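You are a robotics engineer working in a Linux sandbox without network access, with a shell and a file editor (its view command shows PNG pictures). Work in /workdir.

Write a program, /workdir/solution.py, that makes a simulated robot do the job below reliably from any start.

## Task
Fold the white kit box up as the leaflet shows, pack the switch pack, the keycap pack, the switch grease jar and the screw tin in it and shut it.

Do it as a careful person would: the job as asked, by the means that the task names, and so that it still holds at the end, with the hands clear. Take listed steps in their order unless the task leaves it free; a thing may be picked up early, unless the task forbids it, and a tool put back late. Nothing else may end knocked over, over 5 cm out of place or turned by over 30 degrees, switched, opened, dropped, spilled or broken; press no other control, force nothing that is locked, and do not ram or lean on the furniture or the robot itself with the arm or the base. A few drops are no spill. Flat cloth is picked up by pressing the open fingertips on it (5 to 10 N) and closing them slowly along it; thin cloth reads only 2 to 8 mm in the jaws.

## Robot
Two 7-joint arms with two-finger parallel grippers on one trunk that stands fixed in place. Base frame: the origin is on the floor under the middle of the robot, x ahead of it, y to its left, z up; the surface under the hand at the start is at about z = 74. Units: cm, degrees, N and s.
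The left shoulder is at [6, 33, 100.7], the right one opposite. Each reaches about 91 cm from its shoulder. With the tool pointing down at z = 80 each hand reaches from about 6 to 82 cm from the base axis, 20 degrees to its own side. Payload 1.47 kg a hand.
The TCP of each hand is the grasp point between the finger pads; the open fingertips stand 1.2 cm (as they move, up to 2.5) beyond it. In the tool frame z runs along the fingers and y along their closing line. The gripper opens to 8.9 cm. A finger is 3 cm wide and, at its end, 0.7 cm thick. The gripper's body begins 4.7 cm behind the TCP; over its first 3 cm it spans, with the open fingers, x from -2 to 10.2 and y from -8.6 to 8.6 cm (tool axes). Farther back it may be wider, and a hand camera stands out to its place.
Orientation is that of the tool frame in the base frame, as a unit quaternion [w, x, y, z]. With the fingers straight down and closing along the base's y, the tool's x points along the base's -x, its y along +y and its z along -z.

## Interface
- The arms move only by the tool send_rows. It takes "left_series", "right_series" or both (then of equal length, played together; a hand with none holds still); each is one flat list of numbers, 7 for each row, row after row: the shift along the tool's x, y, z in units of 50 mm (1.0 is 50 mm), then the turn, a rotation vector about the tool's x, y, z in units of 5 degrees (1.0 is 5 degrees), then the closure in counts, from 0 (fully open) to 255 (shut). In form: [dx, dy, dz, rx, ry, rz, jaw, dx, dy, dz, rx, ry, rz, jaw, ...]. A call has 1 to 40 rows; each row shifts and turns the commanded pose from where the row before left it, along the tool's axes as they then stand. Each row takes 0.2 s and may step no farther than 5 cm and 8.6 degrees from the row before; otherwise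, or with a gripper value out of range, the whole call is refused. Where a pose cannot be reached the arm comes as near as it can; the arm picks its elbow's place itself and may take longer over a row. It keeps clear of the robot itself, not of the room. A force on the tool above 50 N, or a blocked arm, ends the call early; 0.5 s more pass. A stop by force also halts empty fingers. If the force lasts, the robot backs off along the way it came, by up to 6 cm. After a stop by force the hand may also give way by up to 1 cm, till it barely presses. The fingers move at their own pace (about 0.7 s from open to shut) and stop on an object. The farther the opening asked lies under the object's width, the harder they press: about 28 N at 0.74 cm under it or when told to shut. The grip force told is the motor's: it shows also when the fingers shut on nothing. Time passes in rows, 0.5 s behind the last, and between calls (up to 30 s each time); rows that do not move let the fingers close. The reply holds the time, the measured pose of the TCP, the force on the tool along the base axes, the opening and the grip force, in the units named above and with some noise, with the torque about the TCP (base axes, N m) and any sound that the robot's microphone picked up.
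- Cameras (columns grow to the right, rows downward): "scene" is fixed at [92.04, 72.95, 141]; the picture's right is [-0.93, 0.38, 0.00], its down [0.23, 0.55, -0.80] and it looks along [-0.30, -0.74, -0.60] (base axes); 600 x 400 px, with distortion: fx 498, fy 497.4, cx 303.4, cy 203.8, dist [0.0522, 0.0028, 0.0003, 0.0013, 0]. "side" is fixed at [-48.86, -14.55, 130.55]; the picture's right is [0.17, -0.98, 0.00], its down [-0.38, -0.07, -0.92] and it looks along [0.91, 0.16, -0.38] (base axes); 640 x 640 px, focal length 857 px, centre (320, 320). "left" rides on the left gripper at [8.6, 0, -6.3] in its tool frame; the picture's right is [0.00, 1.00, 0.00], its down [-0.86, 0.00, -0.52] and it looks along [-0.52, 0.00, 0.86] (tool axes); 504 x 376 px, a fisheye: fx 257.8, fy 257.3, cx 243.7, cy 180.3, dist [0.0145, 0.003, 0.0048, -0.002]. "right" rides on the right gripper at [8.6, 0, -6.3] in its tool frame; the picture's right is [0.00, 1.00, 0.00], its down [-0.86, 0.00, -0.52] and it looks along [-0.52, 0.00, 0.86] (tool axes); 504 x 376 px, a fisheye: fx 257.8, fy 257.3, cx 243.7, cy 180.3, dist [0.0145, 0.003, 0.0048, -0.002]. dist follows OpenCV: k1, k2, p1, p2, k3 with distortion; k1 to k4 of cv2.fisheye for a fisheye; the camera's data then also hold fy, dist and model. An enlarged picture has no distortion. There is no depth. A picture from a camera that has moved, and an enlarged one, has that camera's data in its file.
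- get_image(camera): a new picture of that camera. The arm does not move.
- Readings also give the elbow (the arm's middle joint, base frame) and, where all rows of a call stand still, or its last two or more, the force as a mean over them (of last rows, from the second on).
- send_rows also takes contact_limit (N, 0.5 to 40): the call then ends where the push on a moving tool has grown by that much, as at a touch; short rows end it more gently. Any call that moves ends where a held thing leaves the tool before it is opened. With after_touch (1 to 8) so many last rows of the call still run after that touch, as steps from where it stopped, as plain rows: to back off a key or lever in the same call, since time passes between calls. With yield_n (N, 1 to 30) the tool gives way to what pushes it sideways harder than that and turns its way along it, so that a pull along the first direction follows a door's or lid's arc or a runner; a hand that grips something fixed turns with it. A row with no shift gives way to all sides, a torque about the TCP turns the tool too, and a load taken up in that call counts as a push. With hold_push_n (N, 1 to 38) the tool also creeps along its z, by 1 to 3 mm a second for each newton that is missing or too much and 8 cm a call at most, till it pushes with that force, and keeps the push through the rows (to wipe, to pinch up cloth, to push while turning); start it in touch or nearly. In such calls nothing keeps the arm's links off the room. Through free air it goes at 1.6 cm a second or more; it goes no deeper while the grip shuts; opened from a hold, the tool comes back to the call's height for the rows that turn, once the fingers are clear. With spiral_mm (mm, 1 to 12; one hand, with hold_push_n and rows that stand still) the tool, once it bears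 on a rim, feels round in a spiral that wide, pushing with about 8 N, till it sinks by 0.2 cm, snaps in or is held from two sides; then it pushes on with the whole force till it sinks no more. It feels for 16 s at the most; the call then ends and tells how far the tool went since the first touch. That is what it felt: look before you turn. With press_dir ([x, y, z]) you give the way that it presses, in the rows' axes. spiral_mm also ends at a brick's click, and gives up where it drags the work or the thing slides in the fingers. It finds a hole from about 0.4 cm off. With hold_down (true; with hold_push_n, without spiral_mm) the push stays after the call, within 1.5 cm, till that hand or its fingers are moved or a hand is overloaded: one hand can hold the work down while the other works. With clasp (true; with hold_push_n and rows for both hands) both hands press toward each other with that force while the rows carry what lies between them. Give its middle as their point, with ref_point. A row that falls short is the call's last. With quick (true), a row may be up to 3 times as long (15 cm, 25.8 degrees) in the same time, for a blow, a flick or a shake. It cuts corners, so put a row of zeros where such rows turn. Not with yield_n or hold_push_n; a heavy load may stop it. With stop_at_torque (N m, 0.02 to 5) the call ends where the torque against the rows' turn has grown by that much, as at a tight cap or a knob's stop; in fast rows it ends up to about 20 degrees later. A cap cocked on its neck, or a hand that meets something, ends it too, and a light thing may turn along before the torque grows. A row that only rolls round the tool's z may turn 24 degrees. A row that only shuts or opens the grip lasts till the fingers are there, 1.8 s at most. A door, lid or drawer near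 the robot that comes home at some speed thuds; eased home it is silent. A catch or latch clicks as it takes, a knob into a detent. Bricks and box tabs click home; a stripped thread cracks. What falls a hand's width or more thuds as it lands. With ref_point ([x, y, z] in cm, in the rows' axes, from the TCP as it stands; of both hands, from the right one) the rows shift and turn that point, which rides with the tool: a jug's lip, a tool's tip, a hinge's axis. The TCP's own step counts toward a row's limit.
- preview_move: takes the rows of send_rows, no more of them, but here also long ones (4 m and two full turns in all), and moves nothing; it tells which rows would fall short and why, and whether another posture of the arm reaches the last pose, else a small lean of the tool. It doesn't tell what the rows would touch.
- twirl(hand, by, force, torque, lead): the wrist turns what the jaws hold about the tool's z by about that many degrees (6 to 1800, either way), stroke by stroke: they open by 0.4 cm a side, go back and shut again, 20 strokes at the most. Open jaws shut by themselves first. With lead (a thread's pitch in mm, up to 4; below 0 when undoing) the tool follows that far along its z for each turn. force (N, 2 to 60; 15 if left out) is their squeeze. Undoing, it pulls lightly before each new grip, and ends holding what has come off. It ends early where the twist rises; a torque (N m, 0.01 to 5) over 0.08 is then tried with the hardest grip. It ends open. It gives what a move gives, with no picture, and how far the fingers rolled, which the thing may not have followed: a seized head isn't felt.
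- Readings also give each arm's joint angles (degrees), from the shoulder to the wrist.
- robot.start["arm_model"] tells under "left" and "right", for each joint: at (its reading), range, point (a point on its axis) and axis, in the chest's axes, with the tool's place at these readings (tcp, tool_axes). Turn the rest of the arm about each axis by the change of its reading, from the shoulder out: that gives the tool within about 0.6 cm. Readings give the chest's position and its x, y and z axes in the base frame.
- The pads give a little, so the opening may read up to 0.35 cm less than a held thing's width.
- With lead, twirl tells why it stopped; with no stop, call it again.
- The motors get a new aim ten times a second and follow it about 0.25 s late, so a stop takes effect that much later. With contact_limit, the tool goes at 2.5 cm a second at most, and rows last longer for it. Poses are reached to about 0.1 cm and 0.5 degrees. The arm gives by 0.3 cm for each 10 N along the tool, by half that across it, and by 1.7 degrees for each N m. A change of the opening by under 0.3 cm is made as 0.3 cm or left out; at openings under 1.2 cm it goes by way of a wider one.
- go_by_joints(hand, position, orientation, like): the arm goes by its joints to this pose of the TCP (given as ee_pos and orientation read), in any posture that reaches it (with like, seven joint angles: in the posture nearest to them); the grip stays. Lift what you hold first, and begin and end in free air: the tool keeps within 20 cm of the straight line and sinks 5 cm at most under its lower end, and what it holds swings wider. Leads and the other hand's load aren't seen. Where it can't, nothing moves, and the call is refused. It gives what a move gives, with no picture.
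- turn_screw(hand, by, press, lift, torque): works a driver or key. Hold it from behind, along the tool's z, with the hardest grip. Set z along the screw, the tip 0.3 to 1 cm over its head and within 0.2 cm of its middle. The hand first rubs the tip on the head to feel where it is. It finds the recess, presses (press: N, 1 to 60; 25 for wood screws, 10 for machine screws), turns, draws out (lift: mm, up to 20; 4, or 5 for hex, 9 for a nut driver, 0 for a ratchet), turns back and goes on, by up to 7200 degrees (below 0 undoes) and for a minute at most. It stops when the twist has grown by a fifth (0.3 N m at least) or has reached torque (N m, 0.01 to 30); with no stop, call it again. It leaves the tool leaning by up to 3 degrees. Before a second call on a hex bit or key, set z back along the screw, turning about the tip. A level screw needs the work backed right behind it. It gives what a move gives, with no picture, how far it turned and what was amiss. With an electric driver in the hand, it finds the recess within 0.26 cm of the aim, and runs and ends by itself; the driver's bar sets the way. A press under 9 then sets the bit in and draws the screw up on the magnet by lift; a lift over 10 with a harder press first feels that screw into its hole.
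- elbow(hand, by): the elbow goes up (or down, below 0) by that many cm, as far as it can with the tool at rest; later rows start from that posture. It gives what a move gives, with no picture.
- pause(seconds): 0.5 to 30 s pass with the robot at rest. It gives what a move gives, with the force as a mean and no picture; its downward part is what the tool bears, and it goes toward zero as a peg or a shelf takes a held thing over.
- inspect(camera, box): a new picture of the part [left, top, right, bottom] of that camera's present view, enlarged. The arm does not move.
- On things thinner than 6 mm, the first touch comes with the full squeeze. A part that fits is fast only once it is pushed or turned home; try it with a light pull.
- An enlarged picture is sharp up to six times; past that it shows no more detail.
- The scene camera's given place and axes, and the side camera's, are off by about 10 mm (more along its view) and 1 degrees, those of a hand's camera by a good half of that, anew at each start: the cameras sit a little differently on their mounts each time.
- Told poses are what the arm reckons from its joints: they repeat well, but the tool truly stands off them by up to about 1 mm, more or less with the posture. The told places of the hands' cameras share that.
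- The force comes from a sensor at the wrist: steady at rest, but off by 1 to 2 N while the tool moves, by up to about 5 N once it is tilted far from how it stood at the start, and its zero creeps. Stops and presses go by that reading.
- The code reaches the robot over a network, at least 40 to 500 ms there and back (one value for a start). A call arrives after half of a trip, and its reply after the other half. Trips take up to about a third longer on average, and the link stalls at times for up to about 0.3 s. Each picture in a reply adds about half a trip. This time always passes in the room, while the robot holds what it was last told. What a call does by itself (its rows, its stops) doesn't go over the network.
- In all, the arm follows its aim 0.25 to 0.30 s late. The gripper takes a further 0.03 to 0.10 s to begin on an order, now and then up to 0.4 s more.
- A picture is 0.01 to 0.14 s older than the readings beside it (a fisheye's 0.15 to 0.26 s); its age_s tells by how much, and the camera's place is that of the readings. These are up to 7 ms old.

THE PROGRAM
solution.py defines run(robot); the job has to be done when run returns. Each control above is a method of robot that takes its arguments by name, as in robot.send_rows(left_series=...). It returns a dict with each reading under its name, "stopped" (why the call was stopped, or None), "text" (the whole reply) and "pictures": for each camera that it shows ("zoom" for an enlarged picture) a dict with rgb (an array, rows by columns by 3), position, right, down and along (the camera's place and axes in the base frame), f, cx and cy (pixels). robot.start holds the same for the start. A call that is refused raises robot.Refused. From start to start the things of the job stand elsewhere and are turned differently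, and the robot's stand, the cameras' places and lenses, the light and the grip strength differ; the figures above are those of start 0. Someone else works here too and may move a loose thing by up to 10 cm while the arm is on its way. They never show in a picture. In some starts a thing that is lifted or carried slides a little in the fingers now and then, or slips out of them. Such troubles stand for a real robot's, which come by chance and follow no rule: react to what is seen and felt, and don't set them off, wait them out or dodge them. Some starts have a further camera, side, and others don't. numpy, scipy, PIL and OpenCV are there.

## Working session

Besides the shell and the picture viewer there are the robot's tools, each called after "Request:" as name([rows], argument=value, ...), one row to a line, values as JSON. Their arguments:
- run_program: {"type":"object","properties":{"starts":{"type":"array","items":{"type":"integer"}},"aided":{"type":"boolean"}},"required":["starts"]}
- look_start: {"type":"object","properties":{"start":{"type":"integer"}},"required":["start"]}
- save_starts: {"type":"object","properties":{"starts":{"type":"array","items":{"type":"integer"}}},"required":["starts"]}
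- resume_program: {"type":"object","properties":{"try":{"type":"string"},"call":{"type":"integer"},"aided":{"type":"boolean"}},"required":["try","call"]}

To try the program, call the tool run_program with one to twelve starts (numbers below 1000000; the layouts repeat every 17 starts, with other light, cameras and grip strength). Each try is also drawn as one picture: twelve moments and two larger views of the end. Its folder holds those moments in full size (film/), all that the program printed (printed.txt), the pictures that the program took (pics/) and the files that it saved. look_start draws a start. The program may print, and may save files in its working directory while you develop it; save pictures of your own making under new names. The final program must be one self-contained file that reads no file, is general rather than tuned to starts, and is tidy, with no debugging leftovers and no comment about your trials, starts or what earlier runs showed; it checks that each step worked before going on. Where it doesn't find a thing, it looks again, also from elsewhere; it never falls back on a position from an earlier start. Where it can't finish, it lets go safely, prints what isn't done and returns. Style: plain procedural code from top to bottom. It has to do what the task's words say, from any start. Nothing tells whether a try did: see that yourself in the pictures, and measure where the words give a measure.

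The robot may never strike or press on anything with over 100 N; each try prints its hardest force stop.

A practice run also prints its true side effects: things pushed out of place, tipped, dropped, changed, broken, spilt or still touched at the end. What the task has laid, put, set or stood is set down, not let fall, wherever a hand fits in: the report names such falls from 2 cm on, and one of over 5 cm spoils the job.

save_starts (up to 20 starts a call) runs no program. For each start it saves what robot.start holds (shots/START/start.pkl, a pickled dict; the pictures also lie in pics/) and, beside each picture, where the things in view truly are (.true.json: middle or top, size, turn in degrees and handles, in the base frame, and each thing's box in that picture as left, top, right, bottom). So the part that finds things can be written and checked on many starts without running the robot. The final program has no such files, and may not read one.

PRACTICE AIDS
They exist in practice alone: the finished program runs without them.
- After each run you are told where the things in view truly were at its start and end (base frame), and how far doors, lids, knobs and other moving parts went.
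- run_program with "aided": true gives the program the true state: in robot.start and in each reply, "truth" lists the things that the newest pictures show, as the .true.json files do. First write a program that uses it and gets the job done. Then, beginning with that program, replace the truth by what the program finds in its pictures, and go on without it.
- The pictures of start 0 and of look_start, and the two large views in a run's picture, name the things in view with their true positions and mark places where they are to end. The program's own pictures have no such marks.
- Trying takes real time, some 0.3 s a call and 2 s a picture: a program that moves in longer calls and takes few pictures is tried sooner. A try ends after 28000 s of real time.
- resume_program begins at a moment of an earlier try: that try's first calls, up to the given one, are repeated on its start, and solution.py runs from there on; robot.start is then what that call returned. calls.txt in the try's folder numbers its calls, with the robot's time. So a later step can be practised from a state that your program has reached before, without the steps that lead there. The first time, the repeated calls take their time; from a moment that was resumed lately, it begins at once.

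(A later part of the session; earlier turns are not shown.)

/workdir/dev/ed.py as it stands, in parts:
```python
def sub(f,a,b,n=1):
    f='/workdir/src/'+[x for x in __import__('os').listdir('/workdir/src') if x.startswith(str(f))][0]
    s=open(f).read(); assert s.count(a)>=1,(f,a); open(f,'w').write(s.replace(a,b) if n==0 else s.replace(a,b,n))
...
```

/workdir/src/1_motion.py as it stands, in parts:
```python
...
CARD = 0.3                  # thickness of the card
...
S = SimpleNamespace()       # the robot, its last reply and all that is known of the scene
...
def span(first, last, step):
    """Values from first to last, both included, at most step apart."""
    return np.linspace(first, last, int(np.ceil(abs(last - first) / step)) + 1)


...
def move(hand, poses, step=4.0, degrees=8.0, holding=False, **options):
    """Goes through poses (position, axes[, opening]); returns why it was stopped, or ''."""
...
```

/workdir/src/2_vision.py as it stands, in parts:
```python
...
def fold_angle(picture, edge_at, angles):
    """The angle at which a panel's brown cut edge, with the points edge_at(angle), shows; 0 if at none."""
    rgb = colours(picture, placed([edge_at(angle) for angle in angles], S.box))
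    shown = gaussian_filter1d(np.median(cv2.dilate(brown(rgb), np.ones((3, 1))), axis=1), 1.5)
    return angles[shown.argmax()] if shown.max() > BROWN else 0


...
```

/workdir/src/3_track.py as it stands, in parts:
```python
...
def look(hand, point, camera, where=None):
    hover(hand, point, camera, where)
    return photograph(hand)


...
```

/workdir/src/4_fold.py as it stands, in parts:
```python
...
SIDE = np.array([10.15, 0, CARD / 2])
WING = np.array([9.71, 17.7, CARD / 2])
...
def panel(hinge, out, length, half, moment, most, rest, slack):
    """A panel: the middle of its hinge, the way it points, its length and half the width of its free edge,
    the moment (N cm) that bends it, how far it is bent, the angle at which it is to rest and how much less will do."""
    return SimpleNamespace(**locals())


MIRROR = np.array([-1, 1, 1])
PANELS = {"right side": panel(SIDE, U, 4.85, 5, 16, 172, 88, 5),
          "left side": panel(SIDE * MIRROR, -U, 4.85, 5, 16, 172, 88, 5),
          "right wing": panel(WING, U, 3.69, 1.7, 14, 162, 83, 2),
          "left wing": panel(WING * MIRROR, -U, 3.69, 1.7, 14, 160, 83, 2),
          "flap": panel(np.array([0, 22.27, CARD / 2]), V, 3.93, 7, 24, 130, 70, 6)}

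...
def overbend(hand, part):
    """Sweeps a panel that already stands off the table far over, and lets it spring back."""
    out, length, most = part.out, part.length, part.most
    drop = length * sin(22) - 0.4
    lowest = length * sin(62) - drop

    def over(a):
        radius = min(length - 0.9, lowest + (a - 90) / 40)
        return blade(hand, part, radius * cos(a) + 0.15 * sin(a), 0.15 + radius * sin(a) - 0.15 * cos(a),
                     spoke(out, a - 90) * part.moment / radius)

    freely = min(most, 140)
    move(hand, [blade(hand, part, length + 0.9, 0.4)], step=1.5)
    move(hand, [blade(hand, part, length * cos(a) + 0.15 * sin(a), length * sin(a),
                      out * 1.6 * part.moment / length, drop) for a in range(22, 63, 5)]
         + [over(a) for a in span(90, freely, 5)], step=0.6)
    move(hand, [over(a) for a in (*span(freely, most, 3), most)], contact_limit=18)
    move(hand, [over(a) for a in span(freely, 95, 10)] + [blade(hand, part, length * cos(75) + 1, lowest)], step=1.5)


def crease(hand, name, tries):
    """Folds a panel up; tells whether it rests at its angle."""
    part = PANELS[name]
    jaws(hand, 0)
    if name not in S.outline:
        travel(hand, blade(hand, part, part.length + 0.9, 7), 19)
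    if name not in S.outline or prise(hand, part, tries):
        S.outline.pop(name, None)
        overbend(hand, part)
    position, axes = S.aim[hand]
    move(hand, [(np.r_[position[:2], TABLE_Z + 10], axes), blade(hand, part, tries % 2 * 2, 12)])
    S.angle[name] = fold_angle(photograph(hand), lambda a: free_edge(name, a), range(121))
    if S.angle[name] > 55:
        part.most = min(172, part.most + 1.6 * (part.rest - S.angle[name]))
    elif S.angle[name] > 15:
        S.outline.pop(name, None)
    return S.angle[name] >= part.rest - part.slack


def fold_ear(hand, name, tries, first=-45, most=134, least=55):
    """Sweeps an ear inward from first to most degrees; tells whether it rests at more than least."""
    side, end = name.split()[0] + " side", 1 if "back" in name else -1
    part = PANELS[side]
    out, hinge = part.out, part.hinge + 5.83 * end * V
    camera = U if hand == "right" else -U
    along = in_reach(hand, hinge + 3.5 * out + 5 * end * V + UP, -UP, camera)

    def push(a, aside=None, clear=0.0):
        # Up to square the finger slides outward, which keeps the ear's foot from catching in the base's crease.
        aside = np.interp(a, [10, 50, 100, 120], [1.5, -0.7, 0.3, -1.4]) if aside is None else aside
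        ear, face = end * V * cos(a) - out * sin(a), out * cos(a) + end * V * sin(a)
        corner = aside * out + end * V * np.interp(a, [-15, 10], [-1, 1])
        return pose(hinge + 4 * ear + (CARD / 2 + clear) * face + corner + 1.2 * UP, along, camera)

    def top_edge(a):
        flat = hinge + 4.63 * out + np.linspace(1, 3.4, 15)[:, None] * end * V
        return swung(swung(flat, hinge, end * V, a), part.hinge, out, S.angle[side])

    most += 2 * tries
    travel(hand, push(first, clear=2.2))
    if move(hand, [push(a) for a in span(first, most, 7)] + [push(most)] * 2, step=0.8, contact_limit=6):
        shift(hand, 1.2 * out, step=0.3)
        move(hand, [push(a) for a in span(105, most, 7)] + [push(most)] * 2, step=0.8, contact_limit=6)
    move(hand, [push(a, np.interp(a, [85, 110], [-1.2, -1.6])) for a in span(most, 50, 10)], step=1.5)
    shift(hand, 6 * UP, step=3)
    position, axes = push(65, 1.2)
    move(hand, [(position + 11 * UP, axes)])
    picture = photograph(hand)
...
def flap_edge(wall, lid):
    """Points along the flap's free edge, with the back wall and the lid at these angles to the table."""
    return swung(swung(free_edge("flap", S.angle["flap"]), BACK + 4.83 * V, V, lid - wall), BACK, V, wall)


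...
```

```bash
cd /workdir; cat src/5_pack.py src/6_shut.py src/7_run.py; cat dev/build.sh dev/resume.sh dev/ed.py dev/lg.sh; cat /tmp/d.py /tmp/e.py; ls dev
```

```text
# ---------------------------------------------------------------------------------- packing

def red(rgb):
    return rgb[..., 0] > 1.4 * rgb[..., 1] + 8


def yellow(rgb):
    return (np.minimum(rgb[..., 0], rgb[..., 1]) > 1.35 * rgb[..., 2] + 12) & ~red(rgb)


def white(rgb):
    return (rgb.min(axis=-1) > 100) & ~(green(rgb) | red(rgb) | yellow(rgb))


def thing(size, colour, seen, spot, camera, lengthwise=False):
    """A thing to pack: its length, width and height, the colour that it is known by and the size of that patch,
    its spot in the box, the way the hand's camera points there and whether the jaws span its length."""
    return SimpleNamespace(**locals(), round=size[0] == size[1])


THINGS = {"switch pack": thing((6.6, 3.6, 1.9), red, (6.5, 3.5), (-5.4, 0.2), V),
          "keycap pack": thing((6.2, 4.2, 1.6), yellow, (6.2, 4.2), (-0.7, 0.9), -U, True),
          "switch grease jar": thing((3.2, 3.2, 2.0), white, (2.75, 2.75), (5, -1.9), V),
          "screw tin": thing((3.8, 3.8, 1.7), white, (3.7, 3.7), (5.2, 2.3), V)}
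GRIP_LOW = 0.5              # the fingertips grip a thing this far over its foot
CARRY = WALL + 1.2          # a thing's foot is carried at this height


def on_table(points, margin):
    u, v, _ = np.moveaxis(local(points, S.table), -1, 0)
    return (u < -margin) & (v > margin) & (v < S.depth - margin)


def spot_thing(picture, name):
    """Where a picture shows a thing, as (x, y, yaw of its length); None if it doesn't."""
    item, position = THINGS[name], eye(picture)[0]
    cells = grid(position, 34, 0.1)
    mask = np.uint8(item.colour(colours(picture, cells + UP * item.size[2])))
    found = []
    for contour in cv2.findContours(cv2.morphologyEx(mask, cv2.MORPH_CLOSE, np.ones((3, 3))),
                                    cv2.RETR_LIST, cv2.CHAIN_APPROX_SIMPLE)[0]:
        shape = np.float32(0.1 * cv2.convexHull(contour)[:, 0] + cells[0, 0, :2] - position[:2])
        area = cv2.contourArea(shape)
        if area > 4 and not item.round:
            # A pack's sides show too: its footprint is what the patch covers at its top's height and on the table.
            foot = shape * np.float32(1 + item.size[2] / (position[2] - TABLE_Z - item.size[2]))
            area, shape = cv2.intersectConvexConvex(shape, foot)
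        if area > 4:
            middle, sides, yaw = cv2.minAreaRect(shape)
            misfit = np.abs(np.sort(sides)[::-1] - item.seen).sum()
            if misfit < 0.9 and (area < 0.86 * np.prod(sides)) == item.round:
                found.append((misfit, *(position[:2] + middle), yaw + 90 * (sides[1] > sides[0])))
    found = [place for _, *place in sorted(found) if on_table(place, 0)]
    return np.array(found[0]) if found else None


def find_thing(name):
    """Scans the table beside the box for a thing; returns its place and the picture that shows it."""
    for camera in (V, V - U, V + U):
        for u in (-45, -60, -30):
            picture = look("left", np.array([u, 15, 17]), camera, S.table)
            place = spot_thing(picture, name)
            if place is not None:
                return place, picture
    raise Stuck(f"the {name} was not found")


def clutter(pictures, around):
    """A square of points round a place, and how far each is from anything on the table and from anything big."""
    cells = grid(around, 40, 0.25)
    rgb = np.array([colours(picture, cells) for picture in pictures])
    taken = ~green(rgb).any(axis=0) & on_table(cells, 1)
    low = cv2.morphologyEx(np.uint8(taken), cv2.MORPH_OPEN, np.ones((5, 5)))
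    tall = cv2.morphologyEx(np.uint8(taken & (rgb[..., 0] > 55).any(axis=0)), cv2.MORPH_OPEN, np.ones((25, 25)))
    return cells, *(0.25 * cv2.distanceTransform(1 - mask, cv2.DIST_L2, 5) for mask in (low, tall))


def gripping(where, camera, lean, width, lift=0.0, back=0.0):
    """The pose with the jaws this wide round a thing at where, raised by lift and drawn back along the fingers."""
    aside = FINGER * sin(lean)
    return pose((0, 0, GRIP_LOW + (FINGER - aside) * sin(lean) + lift), leaning(-camera, lean), camera,
                (-aside, 0, tip_length(width) + back), where)


def choose_grip(name, place, pictures):
    """How a thing is best gripped: the camera's direction in its frame, the hand's lean, its width in the jaws,
    and whether it can go straight into the box like that."""
    item = THINGS[name]
    cells, low, tall = clutter(pictures, place)
    ahead = unit((placed((0, 0, 0), place) - shoulder("left")) * (1, 1, 0)) @ turn(UP, place[2])
    now = S.aim["left"][1][:, 1] @ turn(UP, place[2])

    def least(gaps, xs, ys, camera):
        spots = [x * camera + y * np.cross(UP, camera) for x in xs for y in ys]
        columns, rows, _ = np.rint((placed(spots, place) - cells[0, 0]) * 4).astype(int).T
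        return gaps[rows, columns].min()

    found = []
    for angle in range(0, 360, 10):
        camera = turn(UP, angle) @ U
        skew = 0 if item.round else abs((angle + 45) % 90 - 45)
        lengthwise = abs(sin(angle)) > 0.7
        width = item.size[0 if lengthwise else 1]
        leans = [lean for lean in (0, *range(10, 56, 5)) if reaches("left", gripping(place, camera, lean, width))
                 and reaches("left", gripping(place, camera, lean, width, CARRY))]
        if leans and skew <= (10 if lengthwise else 20) and camera @ ahead > cos(155):
            direct = leans[0] == 0 and skew == 0 and (item.round or lengthwise == item.lengthwise)
            finger = width / 2 + 1.5
            cost = (4 * (not direct) + skew / 5 + leans[0] / 10 - camera @ ahead - np.cross(camera, UP) @ now
                    + 8 * max(0, 0.9 - least(low, (-1.3, 0, 1.3), (-finger, finger), camera))
                    + 3 * max(0, 2 - least(tall, (-4, 0, 4), (-5, 5), camera))
                    + 3 * max(0, 2 - least(tall, (7, 10), (0,), camera)) * (leans[0] < 20))
            found.append((cost, angle, leans[0], width + 3 * sin(skew), direct))
    if not found:
        raise Stuck(f"the {name} is out of reach")
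    _, angle, lean, width, direct = min(found)
    return SimpleNamespace(camera=turn(UP, angle) @ U, lean=lean, width=width, direct=direct)


def take(name):
    """Picks a thing up; returns its grip and the pictures of its surroundings, or None if it was missed."""
    place, overview = find_thing(name)
    pictures = [overview]
    for _ in range(4):
        grip = choose_grip(name, place, pictures)
        wide = min(OPEN, grip.width + 2)
        over = gripping(place, grip.camera, grip.lean, wide, back=9)
        if len(pictures) > 1 and distance(S.aim["left"], over) < 4:
            break
        jaws("left", wide)
        travel("left", over, 16)
        pictures = [overview, photograph("left")]
        place = spot_thing(pictures[1], name)
        if place is None:
            return None
    else:
        return None
    move("left", [(*gripping(place, grip.camera, grip.lean, wide, back=back), wide) for back in (9, 4.5, 4.5)])
    if not move("left", [gripping(place, grip.camera, grip.lean, wide)], step=0.4, contact_limit=4):
        jaws("left", 0)
        if grip.width - 1.8 < opening("left") < grip.width + 0.8:
            grip.width = opening("left")
            if not shift("left", CARRY * UP, step=1.5, holding=True):
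                return grip, pictures
        jaws("left", wide)
    move("left", [over])
    return None


def carry(goal):
    """Takes what the left hand holds across to a pose; tells whether it is still in the jaws."""
    if move("left", route("left", S.aim["left"], goal), holding=True) == "out of reach":
        raise Stuck("a thing could not be carried to its place")
    return opening("left") > 1


def set_down(grip, where, camera, floor):
    """Lowers what the left hand holds till it stands at where, and lets it go; tells whether it did."""
    if not carry(gripping(where, camera, grip.lean, grip.width, CARRY)):
        return False
    goal = gripping(where, camera, grip.lean, grip.width, floor)
    touch("left", CARRY - floor, holding=True)
    if opening("left") > 1 and measured("left")[0][2] > goal[0][2] + 2:
        shift("left", 2 * UP)
        return False
    stood = opening("left") > 1
    jaws("left", grip.width + 1)
    shift("left", 11 * UP, step=2)
    return stood


def free_spot(pictures):
    """A clear place on the table that the left hand reaches upright, and the way from its shoulder to it."""
    cells, low, tall = clutter(pictures, S.aim["left"][0])
    ways = (cells - shoulder("left"))[..., :2]
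    cost = (np.maximum(0, 9 - low) + np.maximum(0, 13 - tall) + 100 * ~on_table(cells, 6)
            + 2 * np.maximum(0, abs(np.linalg.norm(ways, axis=2) - 55) - 12)
            + 0.02 * np.linalg.norm(cells - S.aim["left"][0], axis=2))
    best = np.unravel_index(cost.argmin(), cost.shape)
    return np.r_[cells[best][:2], np.degrees(np.arctan2(*ways[best][::-1]))]


def stow(name, grip):
    """Sets the thing in the jaws down at its spot in the box; tells whether it did."""
    def at(u, v):
        return np.r_[placed((u, v, 0), S.box)[:2], S.box[2]]

    item = THINGS[name]
    for tries in range(3):
        if not carry(gripping(at(-15, -2), item.camera, 0, grip.width, CARRY)):
            return False
        if tries or not in_place("right"):
            find_box()
            travel("left", gripping(at(*item.spot), item.camera, 0, grip.width, CARRY))
        if set_down(grip, at(*item.spot), item.camera, CARD):
            return True
    raise Stuck(f"the {name} did not go down into the box")


def pack(name):
    """Puts a thing into the box, by way of a free spot on the table if it can't be gripped right where it lies."""
    for _ in range(7):
        taken = take(name)
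        if taken:
            grip, pictures = taken
            if not grip.direct:
                set_down(grip, free_spot(pictures), U, 0)
            elif stow(name, grip):
                return
    raise Stuck(f"the {name} could not be packed")


def pack_things():
    S.lookout["left"] = (np.array([0, -2, 17]), V)
    for name in THINGS:
        find_box()
        pack(name)
    find_box()


# ---------------------------------------------------------------------------------- shutting

def ridge(wall, lid):
    """The fold between lid and flap, with the back wall and the lid at these angles to the table."""
    return BACK + 4.5 * U + 4.83 * spoke(V, wall) + 11.29 * spoke(V, lid)


def behind_lid(wall, lid, lean, width, back=3.0):
    """The pose with the jaws astride the ridge and the rear finger on the lid, that far back from it."""
    along = leaning(V, lean)
    way = along if lid < 90 - lean else -spoke(V, lid)
    point = ridge(wall, lid) + CARD / 2 * spoke(V, lid - 90) + back * way
    return (*pose(point, along, U, (0, -width / 2, tip_length(width))), width)


def astride(wall, lid, flap):
    """The same, with the front finger holding the flap bent to an angle."""
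    _, across, up = -3 * spoke(V, lid) - 2.6 * spoke(V, lid + flap) + CARD / 2 * (
        spoke(V, lid - 90) - spoke(V, lid + flap - 90))
    return behind_lid(wall, lid, -np.degrees(np.arctan2(up, across)), np.hypot(across, up))


def swing_lid_shut():
    """Swings the lid over, steers its flap in behind the front wall and presses it down."""
    first = S.angle["back wall"] - 3, S.angle["lid"] - 3
    jaws("right", OPEN)
    position, axes, _ = behind_lid(*first, 25, OPEN, 1.5)
    travel("right", (position + turn(UP, S.box[2]) @ V * 1.5, axes), 19)
    swing = [(a, a, 25, 1.5) for a in span(first[0], 61, 4)] + [
        (66, 68, 24, 1.7), (73, 77, 22, 1.9), (81, 87, 20, 2.2), (87, 96, 20, 2.5), (90, 105, 20, 2.8),
        (90, 115, 20, 3), (90, 125, 20, 3), (90, 135, 20, 3), (90, 135, 20, 3)]
    swing = [(wall, max(lid, min(wall + first[1] - first[0], 135)), *rest) for wall, lid, *rest in swing]
    tuck = ((90, 135, 72), (90, 135, 72), (88, 140, 78), (86, 145, 83), (84, 149, 87), (82, 153, 90),
            (82, 153, 90), (80, 157, 93), (79, 160, 95), (79, 163, 95), (79, 163, 95))
    for poses in ([behind_lid(wall, lid, lean, OPEN, back) for wall, lid, lean, back in swing],
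                  [behind_lid(90, 135, 20, width) for width in span(OPEN, 4.8, 0.6)],
                  [astride(*angles) for angles in tuck],
                  [behind_lid(82, 165, -15, 4.2), behind_lid(84, 167, 0, 4.5), behind_lid(86, 170, 10, 4.5)]):
        move("right", poses, step=1, degrees=4)
    move("right", [behind_lid(88, a, 10, 4.5) for a in range(172, 186, 2)], step=0.4, contact_limit=10)
    lift_off("right", 8)


def is_shut():
    """Whether the back wall stands up and the lid lies so low that the sides' cut edges show beside it."""
    picture = look("left", np.zeros(3) + 17 * UP, V)
    along = np.linspace(-1, 1, 15)[:, None]
    rims = [fold_angle(picture, lambda u: (side * u, -2.7, WALL) + 2.7 * along * V, span(9.4, 11.2, 0.05))
            for side in (1, -1)]
    return all(rims) and green(colours(picture, placed((0, 7.6, WALL) + 8 * along * U, S.box))).mean() > 0.8


def shut_lid():
    for _ in range(3):
        hold("left", np.array([-7, -5.75, WALL]), leaning((-0.6, -1, 0), 30), -V, 18, (-FINGER, 0, TIP))
        swing_lid_shut()
        let_go("left")
        if is_shut():
            return
        S.angle["lid"] = fold_angle(look("right", np.array([16, 6, 24]), U),
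                                    lambda a: flap_edge(S.angle["back wall"], a), range(20, 140))
        if not S.angle["lid"]:
            break
    raise Stuck("the lid did not stay shut")


# ---------------------------------------------------------------------------------- the job

def stand_down():
    """Sets down whatever a hand carries, lets go of the box and raises both hands."""
    for hand in S.aim:
        try:
            if S.width[hand] == 0 and opening(hand) > 1.5:
                touch(hand, tip(hand)[2] - GRIP_LOW, holding=True)
            withdraw(hand)
        except (Stuck, S.robot.Refused) as trouble:
            print(f"The {hand} hand could not be taken clear: {trouble}.")


def run(robot):
    steps = [(set_out, "find the blank"),
             (fold_right_side, "fold the right side and its ears"),
             (fold_left_side, "fold the left side and its ears"),
             (fold_front, "roll and lock the front wall"),
             (press_left_ear, "square the left back ear"),
             (fold_wings_and_flap, "fold the lid's wings and flap"),
             (fold_back_wall, "fold the back wall"),
             (pack_things, "pack the four things"),
             (shut_lid, "shut the lid")]
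    wake(robot)
    for number, (step, _) in enumerate(steps):
        try:
            step()
        except (Stuck, robot.Refused) as trouble:
            print(f"Stopped: {trouble}. Not done: {'; '.join(words for _, words in steps[number:])}.")
            stand_down()
            return
    print("The box is folded, packed and shut.")
#!/bin/bash
# usage: build.sh [extra.py]  -> solution.py with tracing
cd /workdir; cat src/[0-9]_*.py $1 dev/trace.py > solution.py; python3 -c "import ast;ast.parse(open('solution.py').read())"; python3 -m pyflakes solution.py 2>/dev/null | head
#!/bin/bash
# usage: resume.sh extra.py rundir:step[:code] ...
cd /workdir; python3 - "$@" <<'P'
import sys,base64,pickle
out={}
for a in sys.argv[2:]:
    run,step,*code=a.split(':',2); b=open(f'runs/{run}/state{step}.pkl','rb').read(); n=pickle.loads(b)['calls']
    t=[float(l.split()[1]) for l in open(f'runs/{run}/calls.txt') if l.split()[0]==str(n)][0]
    out[t]=(base64.b64encode(b),code[0] if code else None); print('resume',run,'call',n,'t',t)
open('/tmp/extra.py','w').write(open(sys.argv[1]).read()+f'\nSTATES={out!r}\n')
P
dev/build.sh /tmp/extra.py
def sub(f,a,b,n=1):
    f='/workdir/src/'+[x for x in __import__('os').listdir('/workdir/src') if x.startswith(str(f))][0]
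    s=open(f).read(); assert s.count(a)>=1,(f,a); open(f,'w').write(s.replace(a,b) if n==0 else s.replace(a,b,n))
def swap(f,a,b,new):
    f='/workdir/src/'+[x for x in __import__('os').listdir('/workdir/src') if x.startswith(str(f))][0]
    s=open(f).read(); i=s.index(a); j=s.index(b,i+1) if b else len(s); open(f,'w').write(s[:i]+new+s[j:])
#!/bin/bash
# lg.sh run from to
awk -v a="$2" -v b="$3" '/^=== STEP/{k=$3} k>=a && k<=b' /workdir/runs/$1/log.txt | grep -v "search_box\|^{ \|^  { \|\^\^\|~~" | cut -c1-${4:-170}

_sp=spot_thing
def spot_thing(p,n):
    f=_sp(p,n); t=_T.get(n,{})
    say('spot',_N['calls'],n,None if f is None else f,'' if f is None or not t else f"e {f[:2]-t['centre'][:2]} yaw {(f[2]-t['yaw']+90)%180-90:.0f}",t.get('centre'),t.get('tilt')); return f
_cg=choose_grip
def choose_grip(*a):
    g=_cg(*a); say('grip',g); return g
STEPS=['set_out','fold_right_side','fold_left_side','fold_front','press_left_ear','fold_wings_and_flap','fold_back_wall','pack_things','shut_lid']
TRACE=dict(hold=0,crease=0,prise=2,overbend=2,fold_ear=2,roll_front_wall=2,lock_front_wall=2,raise_lid=2,bring_box=0,calibrate_left=0,discover_box=0,swing_lid_shut=2,unfold_arm=0,take=1,stow=1,set_down=1,pack=0,free_spot=0,is_shut=0)
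STEPS=['set_out','fold_right_side','fold_left_side','fold_front']
TRACE=dict(hold=0,crease=0,prise=0,overbend=2,fold_ear=2,roll_front_wall=4,lock_front_wall=2,bring_box=0,calibrate_left=0,discover_box=0,unfold_arm=0)
build.sh
cams.json
ed.py
fitc.py
geom.py
k.py
lay.py
lg.sh
lib.py
m.png
mk.sh
mont.py
o2.py
o3.py
o4.py
ortho.py
resume.sh
scenes0.png
scenes1.png
summ.py
tab.py
tables.json
trace.py
v.py
```

```bash
cd /workdir; cat dev/trace.py; cat dev/v.py; cat /tmp/p.py; ls runs | tail -12; grep -n -A22 "prise" runs/065_start4/log.txt | cut -c1-190 | head -90
```

```text
# ---- dev tracing
import time as _time, traceback as _tb, json as _json, pickle as _pickle
_log=open('log.txt','w'); _T={}; _D=[0]; _t0=_time.time(); _N=dict(calls=0,pics=0)
np.set_printoptions(precision=2,suppress=True,linewidth=200)
def say(*a): print('  '*_D[0]+' '.join(str(x) for x in a),file=_log); _log.flush()
def _short(n): return ''.join(w[0] for w in n[14:].split())
def _angles(): return ' '.join(f"{_short(n)}{'=' if t.get('seen',0)>=_N['calls']-1 else '~'}{t['now']:.0f}" for n,t in sorted(_T.items()) if 'now' in t and abs(t['now'])>.5)
def _boxerr():
    b=_T.get('white kit box')
    if not b: return ''
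    d=local([*b['centre'][:2],74],S.box); return f"err({d[0]:.2f},{d[1]:.2f},{(b['yaw']-S.box[2]+180)%360-180:.1f})"
def _strip():
    g=lambda n,k: np.round(local(np.ravel(_T['white kit box'+n][k])[:3],S.box)[1:],1).tolist()
    try: return f" | box{g('','centre')} t{_T['white kit box']['tilt']} wt{g(' wall top','pivot')} iw{g(' inner wall','pivot')} h{g(' inner wall','handles')}"
    except KeyError: return ''
class _Robot:
    def __init__(s,r): s.r=r; s.start=r.start; s.Refused=r.Refused; s.note(r.start)
    def note(s,r):
        for t in r.get('truth') or []: _T[t['name']]=dict(t,seen=_N['calls'])
    def __getattr__(s,n):
        def f(**k):
            r=getattr(s.r,n)(**k); s.note(r); _N['calls']+=1
            if n=='get_image':
                _N['pics']+=1; _pickle.dump(dict(box=S.box,mount=S.mount,truth=dict(_T),outline=getattr(S,'outline',None),angle=getattr(S,'angle',None),tint=S.tint),open(f"p{_N['calls']:03d}.pkl",'wb'))
            ex=[l for l in r['text'].split('\n') if l and not l.startswith(('time_s','left_','right_','chest','left joints','right joints','stops so far')) and 'as much as was asked' not in l and 'hardest press of' not in l] if n!='get_image' else []
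            if ex: say('>>',_N['calls'],[e[:260] for e in ex])
            if n=='send_rows' and _V:
                h='left' if 'left_series' in k else 'right'; S.reply=r
                say('.',_N['calls'],h[0],len(k[h+'_series'])//7,'tip',tip(h),'F',force(h),'w',opening(h),_angles() if _V==2 else np.round(r[h+'_joint angles']).astype(int).tolist() if _V==3 else _angles()+_strip() if _V==4 else '')
            return r
        return f
_V=0
def _trace(name,verbose=None):
    f=globals()[name]
    def g(*a,**k):
        global _V
        v=_V
        if verbose is not None: _V=verbose
        tag=name+' '+' '.join(str(x) for x in a if isinstance(x,(str,int)))
        if verbose is not None: say('{',tag,'call',_N['calls'],'t',S.reply['time_s'])
        _D[0]+=1
        try: r=f(*a,**k)
        finally: _D[0]-=1; _V=v
        if name=='fit_box': say('fit',_N['calls'],r.round().astype(int).tolist(),S.box,_boxerr())
        elif name=='fold_angle': say('angle',_N['calls'],r,'|',_angles())
        elif name=='bear_down': say('bear',a[0],'tip',tip(a[0]),'F',force(a[0]),'q',S.reply[a[0]+'_joint angles'])
        else: say('}',tag,'->',r if isinstance(r,(bool,np.bool_,str,np.ndarray)) else '','call',_N['calls'],'t',S.reply['time_s'],_angles() if verbose is not None else '')
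        return r
    globals()[name]=g
for _n in ('fit_box','fold_angle','bear_down','work_place','search_box'): _trace(_n)
for _n,_v in TRACE.items(): _trace(_n,_v)
def run(robot):
    import base64
    r=_Robot(robot); first=0
    try:
        if robot.start['time_s']>0:
            STATE,code=STATES[min(STATES,key=lambda t:abs(t-robot.start['time_s']))]
            d=_pickle.loads(base64.b64decode(STATE))
            if code: STEPS[d['step']:]=code.split('|')
            first=d.pop('step'); _T.update(d.pop('truth')); vars(S).update(d); S.robot,S.reply=r,robot.start; _N['calls']=S.__dict__.pop('calls')
        else: wake(r)
        for k,name in list(enumerate(STEPS))[first:]:
            if k>first:
                S.reply=r.pause(seconds=.5)
                _pickle.dump(dict({a:b for a,b in vars(S).items() if a not in('robot','reply')},step=k,truth=_T,calls=_N['calls']),open(f'state{k}.pkl','wb'))
            say('=== STEP',k,name,'call',_N['calls'],'t',S.reply['time_s'])
            exec(name+'()' if name.isidentifier() else name,globals())
    except Exception: say(_tb.format_exc()[-700:])
    say('END',_N,'t',S.reply['time_s'],'real',round(_time.time()-_t0),_angles())
import sys,json,glob,pickle,time; sys.path.insert(0,'/workdir/dev')
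for f in sorted(glob.glob('/workdir/src/[0-9]_*.py')): exec(open(f).read())
np.set_printoptions(precision=2,suppress=True,linewidth=200)
def develop(p,h,first=None): return dict(p,hand=h,rgb=np.float32(p['rgb']*(200/tint(first or p))))
def load(f):
    import os
    p=json.load(open(f[:-4]+'.json')); p['rgb']=cv2.imread(f)[...,::-1].copy(); h=f.split('_')[-1][:-4]; g=f'{os.path.dirname(f)}/000_{h}.png'
    if getattr(S,'tint',None): return dict(p,hand=h,rgb=np.float32(p['rgb']*(200/S.tint[h])))
    return develop(p,h,dict(rgb=cv2.imread(g)[...,::-1].copy()))
def reset():
    S.mount={'left':np.zeros(6),'right':np.zeros(6)}; S.outline=blank_outline(); S.box=np.zeros(3)
def draw(p):
    im=cv2.resize(np.uint8(p['rgb'][...,::-1].clip(0,255)),None,fx=1.5,fy=1.5)
    rays,pts,ns=sightings(p,.4); m=misses(p,rays,pts,ns)
    def px(d):
        r=np.hypot(d[:,0],d[:,1]); a=np.arctan2(r,d[:,2]); s=a*np.polyval([*p['dist'][::-1],1],a*a)/r
        return (np.c_[p['cx']+p['f']*d[:,0]*s,p['cy']+p['fy']*d[:,1]*s]+.5)*1.5
    o=np.vstack(list(S.outline.values())); pos,ax=eye(p)
    for q in px((placed(o[:,:3],S.box)-pos)@ax): cv2.circle(im,tuple(int(x) for x in q),1,(255,0,0),-1)
    for q,e in zip(px(rays),m): cv2.circle(im,tuple(int(x) for x in q),2,(0,255,0) if abs(e)<.15 else (0,0,255),-1)
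    return im
def sheet(ims,cols=2):
    ims=ims+[ims[0]*0]*(-len(ims)%cols); cv2.imwrite('/workdir/dev/m.png',np.vstack([np.hstack(ims[k:k+cols]) for k in range(0,len(ims),cols)]))
def calls(run):
    run=glob.glob(f'/workdir/runs/{run}')[0]; return [int(f[-7:-4]) for f in sorted(glob.glob(run+'/p[0-9]*.pkl'))]
def state(run,n):
    ns=calls(run); run=glob.glob(f'/workdir/runs/{run}')[0]; d=pickle.load(open(f'{run}/p{n:03d}.pkl','rb')); S.box,S.mount,S.outline,S.angle=d['box'],d['mount'],d['outline'],d['angle']; S.truth=d['truth']; S.tint=d.get('tint')
    fs=sorted((f for f in glob.glob(run+'/pics/*.png') if '/000_' not in f),key=lambda f:int(f.split('/')[-1].split('_')[0]))
    return load(fs[ns.index(n)-len(ns)])
def label(im,t): cv2.putText(im,str(t),(5,20),0,.7,(0,0,255),2); return im
def raw(p,k=1): return cv2.resize(np.uint8(p['rgb'][...,::-1].clip(0,255)),None,fx=k,fy=k)
def overbend(hand, part):
    out, length = part.out, part.length
    drop = length * sin(22) - 0.4
    lowest = length * sin(62) - drop
    def over(a):
        radius = min(length - 0.9, lowest + (a - 90) / 40)
        return blade(hand, part, radius * cos(a) + 0.15 * sin(a), 0.15 + radius * sin(a) - 0.15 * cos(a), spoke(out, a - 90) * part.moment / radius)
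    move(hand, [blade(hand, part, length + 0.9, 0.4)], step=1.5)
    move(hand, [blade(hand, part, length * cos(a) + 0.15 * sin(a), length * sin(a), out * 1.6 * part.moment / length, drop) for a in range(22, 63, 5)]+[over(90)], step=0.6)
    x=round(S.robot.start['truth'][0]['centre'][0]) if 0 else int(round(_T['white kit box']['centre'][0]))
    mode={57:'rep',43:'hold',41:'part',45:'hold2'}.get(x,'rep'); say('MODE',mode)
    for k in range(5 if mode=='rep' else 3):
        move(hand,[over(a) for a in span(90,140,5)]+[over(140)],step=.6)
        if mode=='hold': S.reply=S.robot.pause(seconds=5); move(hand,[over(140)])
        if mode=='hold2': S.reply=S.robot.pause(seconds=20); move(hand,[over(140)])
        if mode=='part': move(hand,[over(a) for a in [130,120,110,120,130,140,140]*3],step=.8)
        move(hand, [over(a) for a in span(140, 95, 10)] + [blade(hand, part, length * cos(75) + 1, lowest)]*2, step=1.5)
PANELS['right side'].rest=60
def probe():
    while_held(on_base(-1), *side_and_ears("right"))
STEPS=['set_out','probe']
TRACE=dict(hold=0,crease=0,prise=0,overbend=2,fold_ear=2,discover_box=0,unfold_arm=0)
063_start1
063_start13
063_start4
063_start6
064_start1
064_start13
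064_start4
064_start6
065_start1
065_start13
065_start4
065_start6
29:  { prise right 0 call 39 t 69.6
30-    { unfold_arm right call 41 t 75.9
31-    } unfold_arm right ->  call 42 t 77.0 
32:  } prise right 0 -> False call 48 t 93.6 
33-  angle 51 0 | 
34-} crease right right side 0 -> False call 51 t 96.2 
35-{ hold left 28 call 54 t 102.1
36-  fit 56 [[66, 41]] [  44.67  -11.09 -137.69] err(-0.02,0.02,-0.3)
37-  bear left tip [-4.61  0.04  0.61] F [ 0.76  1.88 23.7 ] q [26.9, 35.3, 14.6, 106.1, 10.2, 34.7, 71.9]
38-  fit 61 [[64, 41]] [  44.67  -11.11 -137.65] err(-0.03,0.01,-0.3)
39-} hold left 28 ->  call 61 t 113.5 
40-{ crease right right side 1 call 61 t 113.5
41:  { prise right 1 call 61 t 113.5
42-    { unfold_arm right call 63 t 119.8
43-    } unfold_arm right ->  call 64 t 120.9 
44:  } prise right 1 -> True call 71 t 138.5 rs=21
45-  { overbend right call 71 t 138.5
46-    . 72 r 1 tip [17.29  0.07  0.82] F [-0.07  0.07  0.3 ] w 0.0 rs=21
47-    . 73 r 14 tip [11.54  0.09  3.24] F [3.34 1.15 0.3 ] w 0.0 rs=95
48-    MODE hold2
49-    . 74 r 12 tip [8.81 0.   2.85] F [ 5.91 -0.78  4.6 ] w 0.0 rbe=-7 rfe=-7 rs=139
50-    . 76 r 1 tip [ 8.77 -0.    2.84] F [ 4.82 -0.06  3.9 ] w 0.0 rbe=-9 rfe=-9 rs=139
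51-    . 77 r 9 tip [13.92  0.05  3.13] F [-0.13 -0.29  0.5 ] w 0.0 rbe=-1 rfe=-1 rs=83
52-    . 78 r 15 tip [ 8.83 -0.01  2.88] F [4.66 0.22 4.4 ] w 0.0 rbe=-6 rfe=-6 rs=138
53-    . 80 r 1 tip [ 8.79 -0.01  2.85] F [4.39 0.06 3.7 ] w 0.0 rbe=-8 rfe=-8 rs=138
54-    . 81 r 9 tip [13.96 -0.03  3.1 ] F [ 0.09 -0.35  0.3 ] w 0.0 rbe=-1 rfe=-1 rs=83
55-    . 82 r 15 tip [ 8.84 -0.09  2.88] F [ 5.21 -0.96  3.9 ] w 0.0 rbe=-6 rfe=-6 rs=138
56-    . 84 r 1 tip [ 8.8  -0.08  2.86] F [ 4.63 -0.7   3.4 ] w 0.0 rbe=-8 rfe=-8 rs=138
57-    . 85 r 9 tip [14.   -0.02  3.16] F [ 0.3  -0.27  0.2 ] w 0.0 rbe=-1 rfe=-1 rs=83
58-  } overbend right ->  call 85 t 226.9 rbe=-1 rfe=-1 rs=83
59-  angle 88 84 | rbe=-1 rfe=-1 rs=83
60-} crease right right side 1 -> True call 88 t 230.2 rbe=-1 rfe=-1 rs=83
61-{ fold_ear right right front ear 0 call 88 t 230.2
62-  . 89 r 11 tip [16.26 -5.98  1.39] F [ 0.15 -0.13  0.5 ] w 0.0 rbe=-1 rfe=-1 rs=83
63-  . 90 r 5 tip [16.35 -5.91 19.51] F [0.28 0.01 0.2 ] w 0.0 rbe~-1 rfe=-1 rs=83
64-  { unfold_arm right call 90 t 235.3
65-  } unfold_arm right ->  call 91 t 236.3 rbe~-1 rfe=-1 rs=83
66-  . 92 r 11 tip [16.16 -6.    1.31] F [ 0.23 -0.34  0.4 ] w 0.0 rbe=-1 rfe=-1 rs=83
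```

```bash
cd /workdir; cat > /tmp/x.py <<'E'
exec(open('dev/ed.py').read())
sub(4,'''PANELS = {"right side": panel(SIDE, U, 4.85, 5, 16, 172, 88, 5),
          "left side": panel(SIDE * MIRROR, -U, 4.85, 5, 16, 172, 88, 5),
          "right wing": panel(WING, U, 3.69, 1.7, 14, 162, 83, 2),
          "left wing": panel(WING * MIRROR, -U, 3.69, 1.7, 14, 160, 83, 2),
          "flap": panel(np.array([0, 22.27, CARD / 2]), V, 3.93, 7, 24, 130, 70, 6)}''',
'''PANELS = {"right side": panel(SIDE, U, 4.85, 5, 16, 140, 83, 3),
          "left side": panel(SIDE * MIRROR, -U, 4.85, 5, 16, 140, 83, 3),
          "right wing": panel(WING, U, 3.69, 1.7, 14, 143, 85, 4),
          "left wing": panel(WING * MIRROR, -U, 3.69, 1.7, 14, 143, 85, 4),
          "flap": panel(np.array([0, 22.27, CARD / 2]), V, 3.93, 7, 24, 120, 72, 8)}''')
sub(4,'''sweeps''' if 0 else '''far over, and lets it spring back."""''','''far over, holds it till the crease sets and lets it go."""''')
sub(4,'''    freely = min(most, 140)
''','')
sub(4,'''         + [over(a) for a in span(90, freely, 5)], step=0.6)
    move(hand, [over(a) for a in (*span(freely, most, 3), most)], contact_limit=18)
    move(hand, [over(a) for a in span(freely, 95, 10)]''','''         + [over(a) for a in (*span(90, most, 5), most)], step=0.6)
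    S.reply = S.robot.pause(seconds=7)
    move(hand, [over(a) for a in span(most, 95, 10)]''')
sub(4,'''part.most = min(172, part.most + 1.6 * (part.rest - S.angle[name]))''','''part.most = min(143 if "side" in name else 165, part.most + 1.6 * (part.rest - S.angle[name]))''')
sub(4,'first=-45, most=134','first=-15, most=134')
sub(4,'push(first, clear=2.2)','push(first, clear=1.8)')
sub(6,'''        S.angle["lid"] = fold_angle(look("right", np.array([16, 6, 24]), U),
                                    lambda a: flap_edge(S.angle["back wall"], a), range(20, 140))''','''        S.angle["lid"] = fold_angle(look("right", np.array([16, 6, 24]), U),
                                    lambda a: flap_edge(S.angle["back wall"], a), span(20, 140, 0.25))''')
E
python3 /tmp/x.py; dev/build.sh /tmp/d.py
```

```text
(no output)
```

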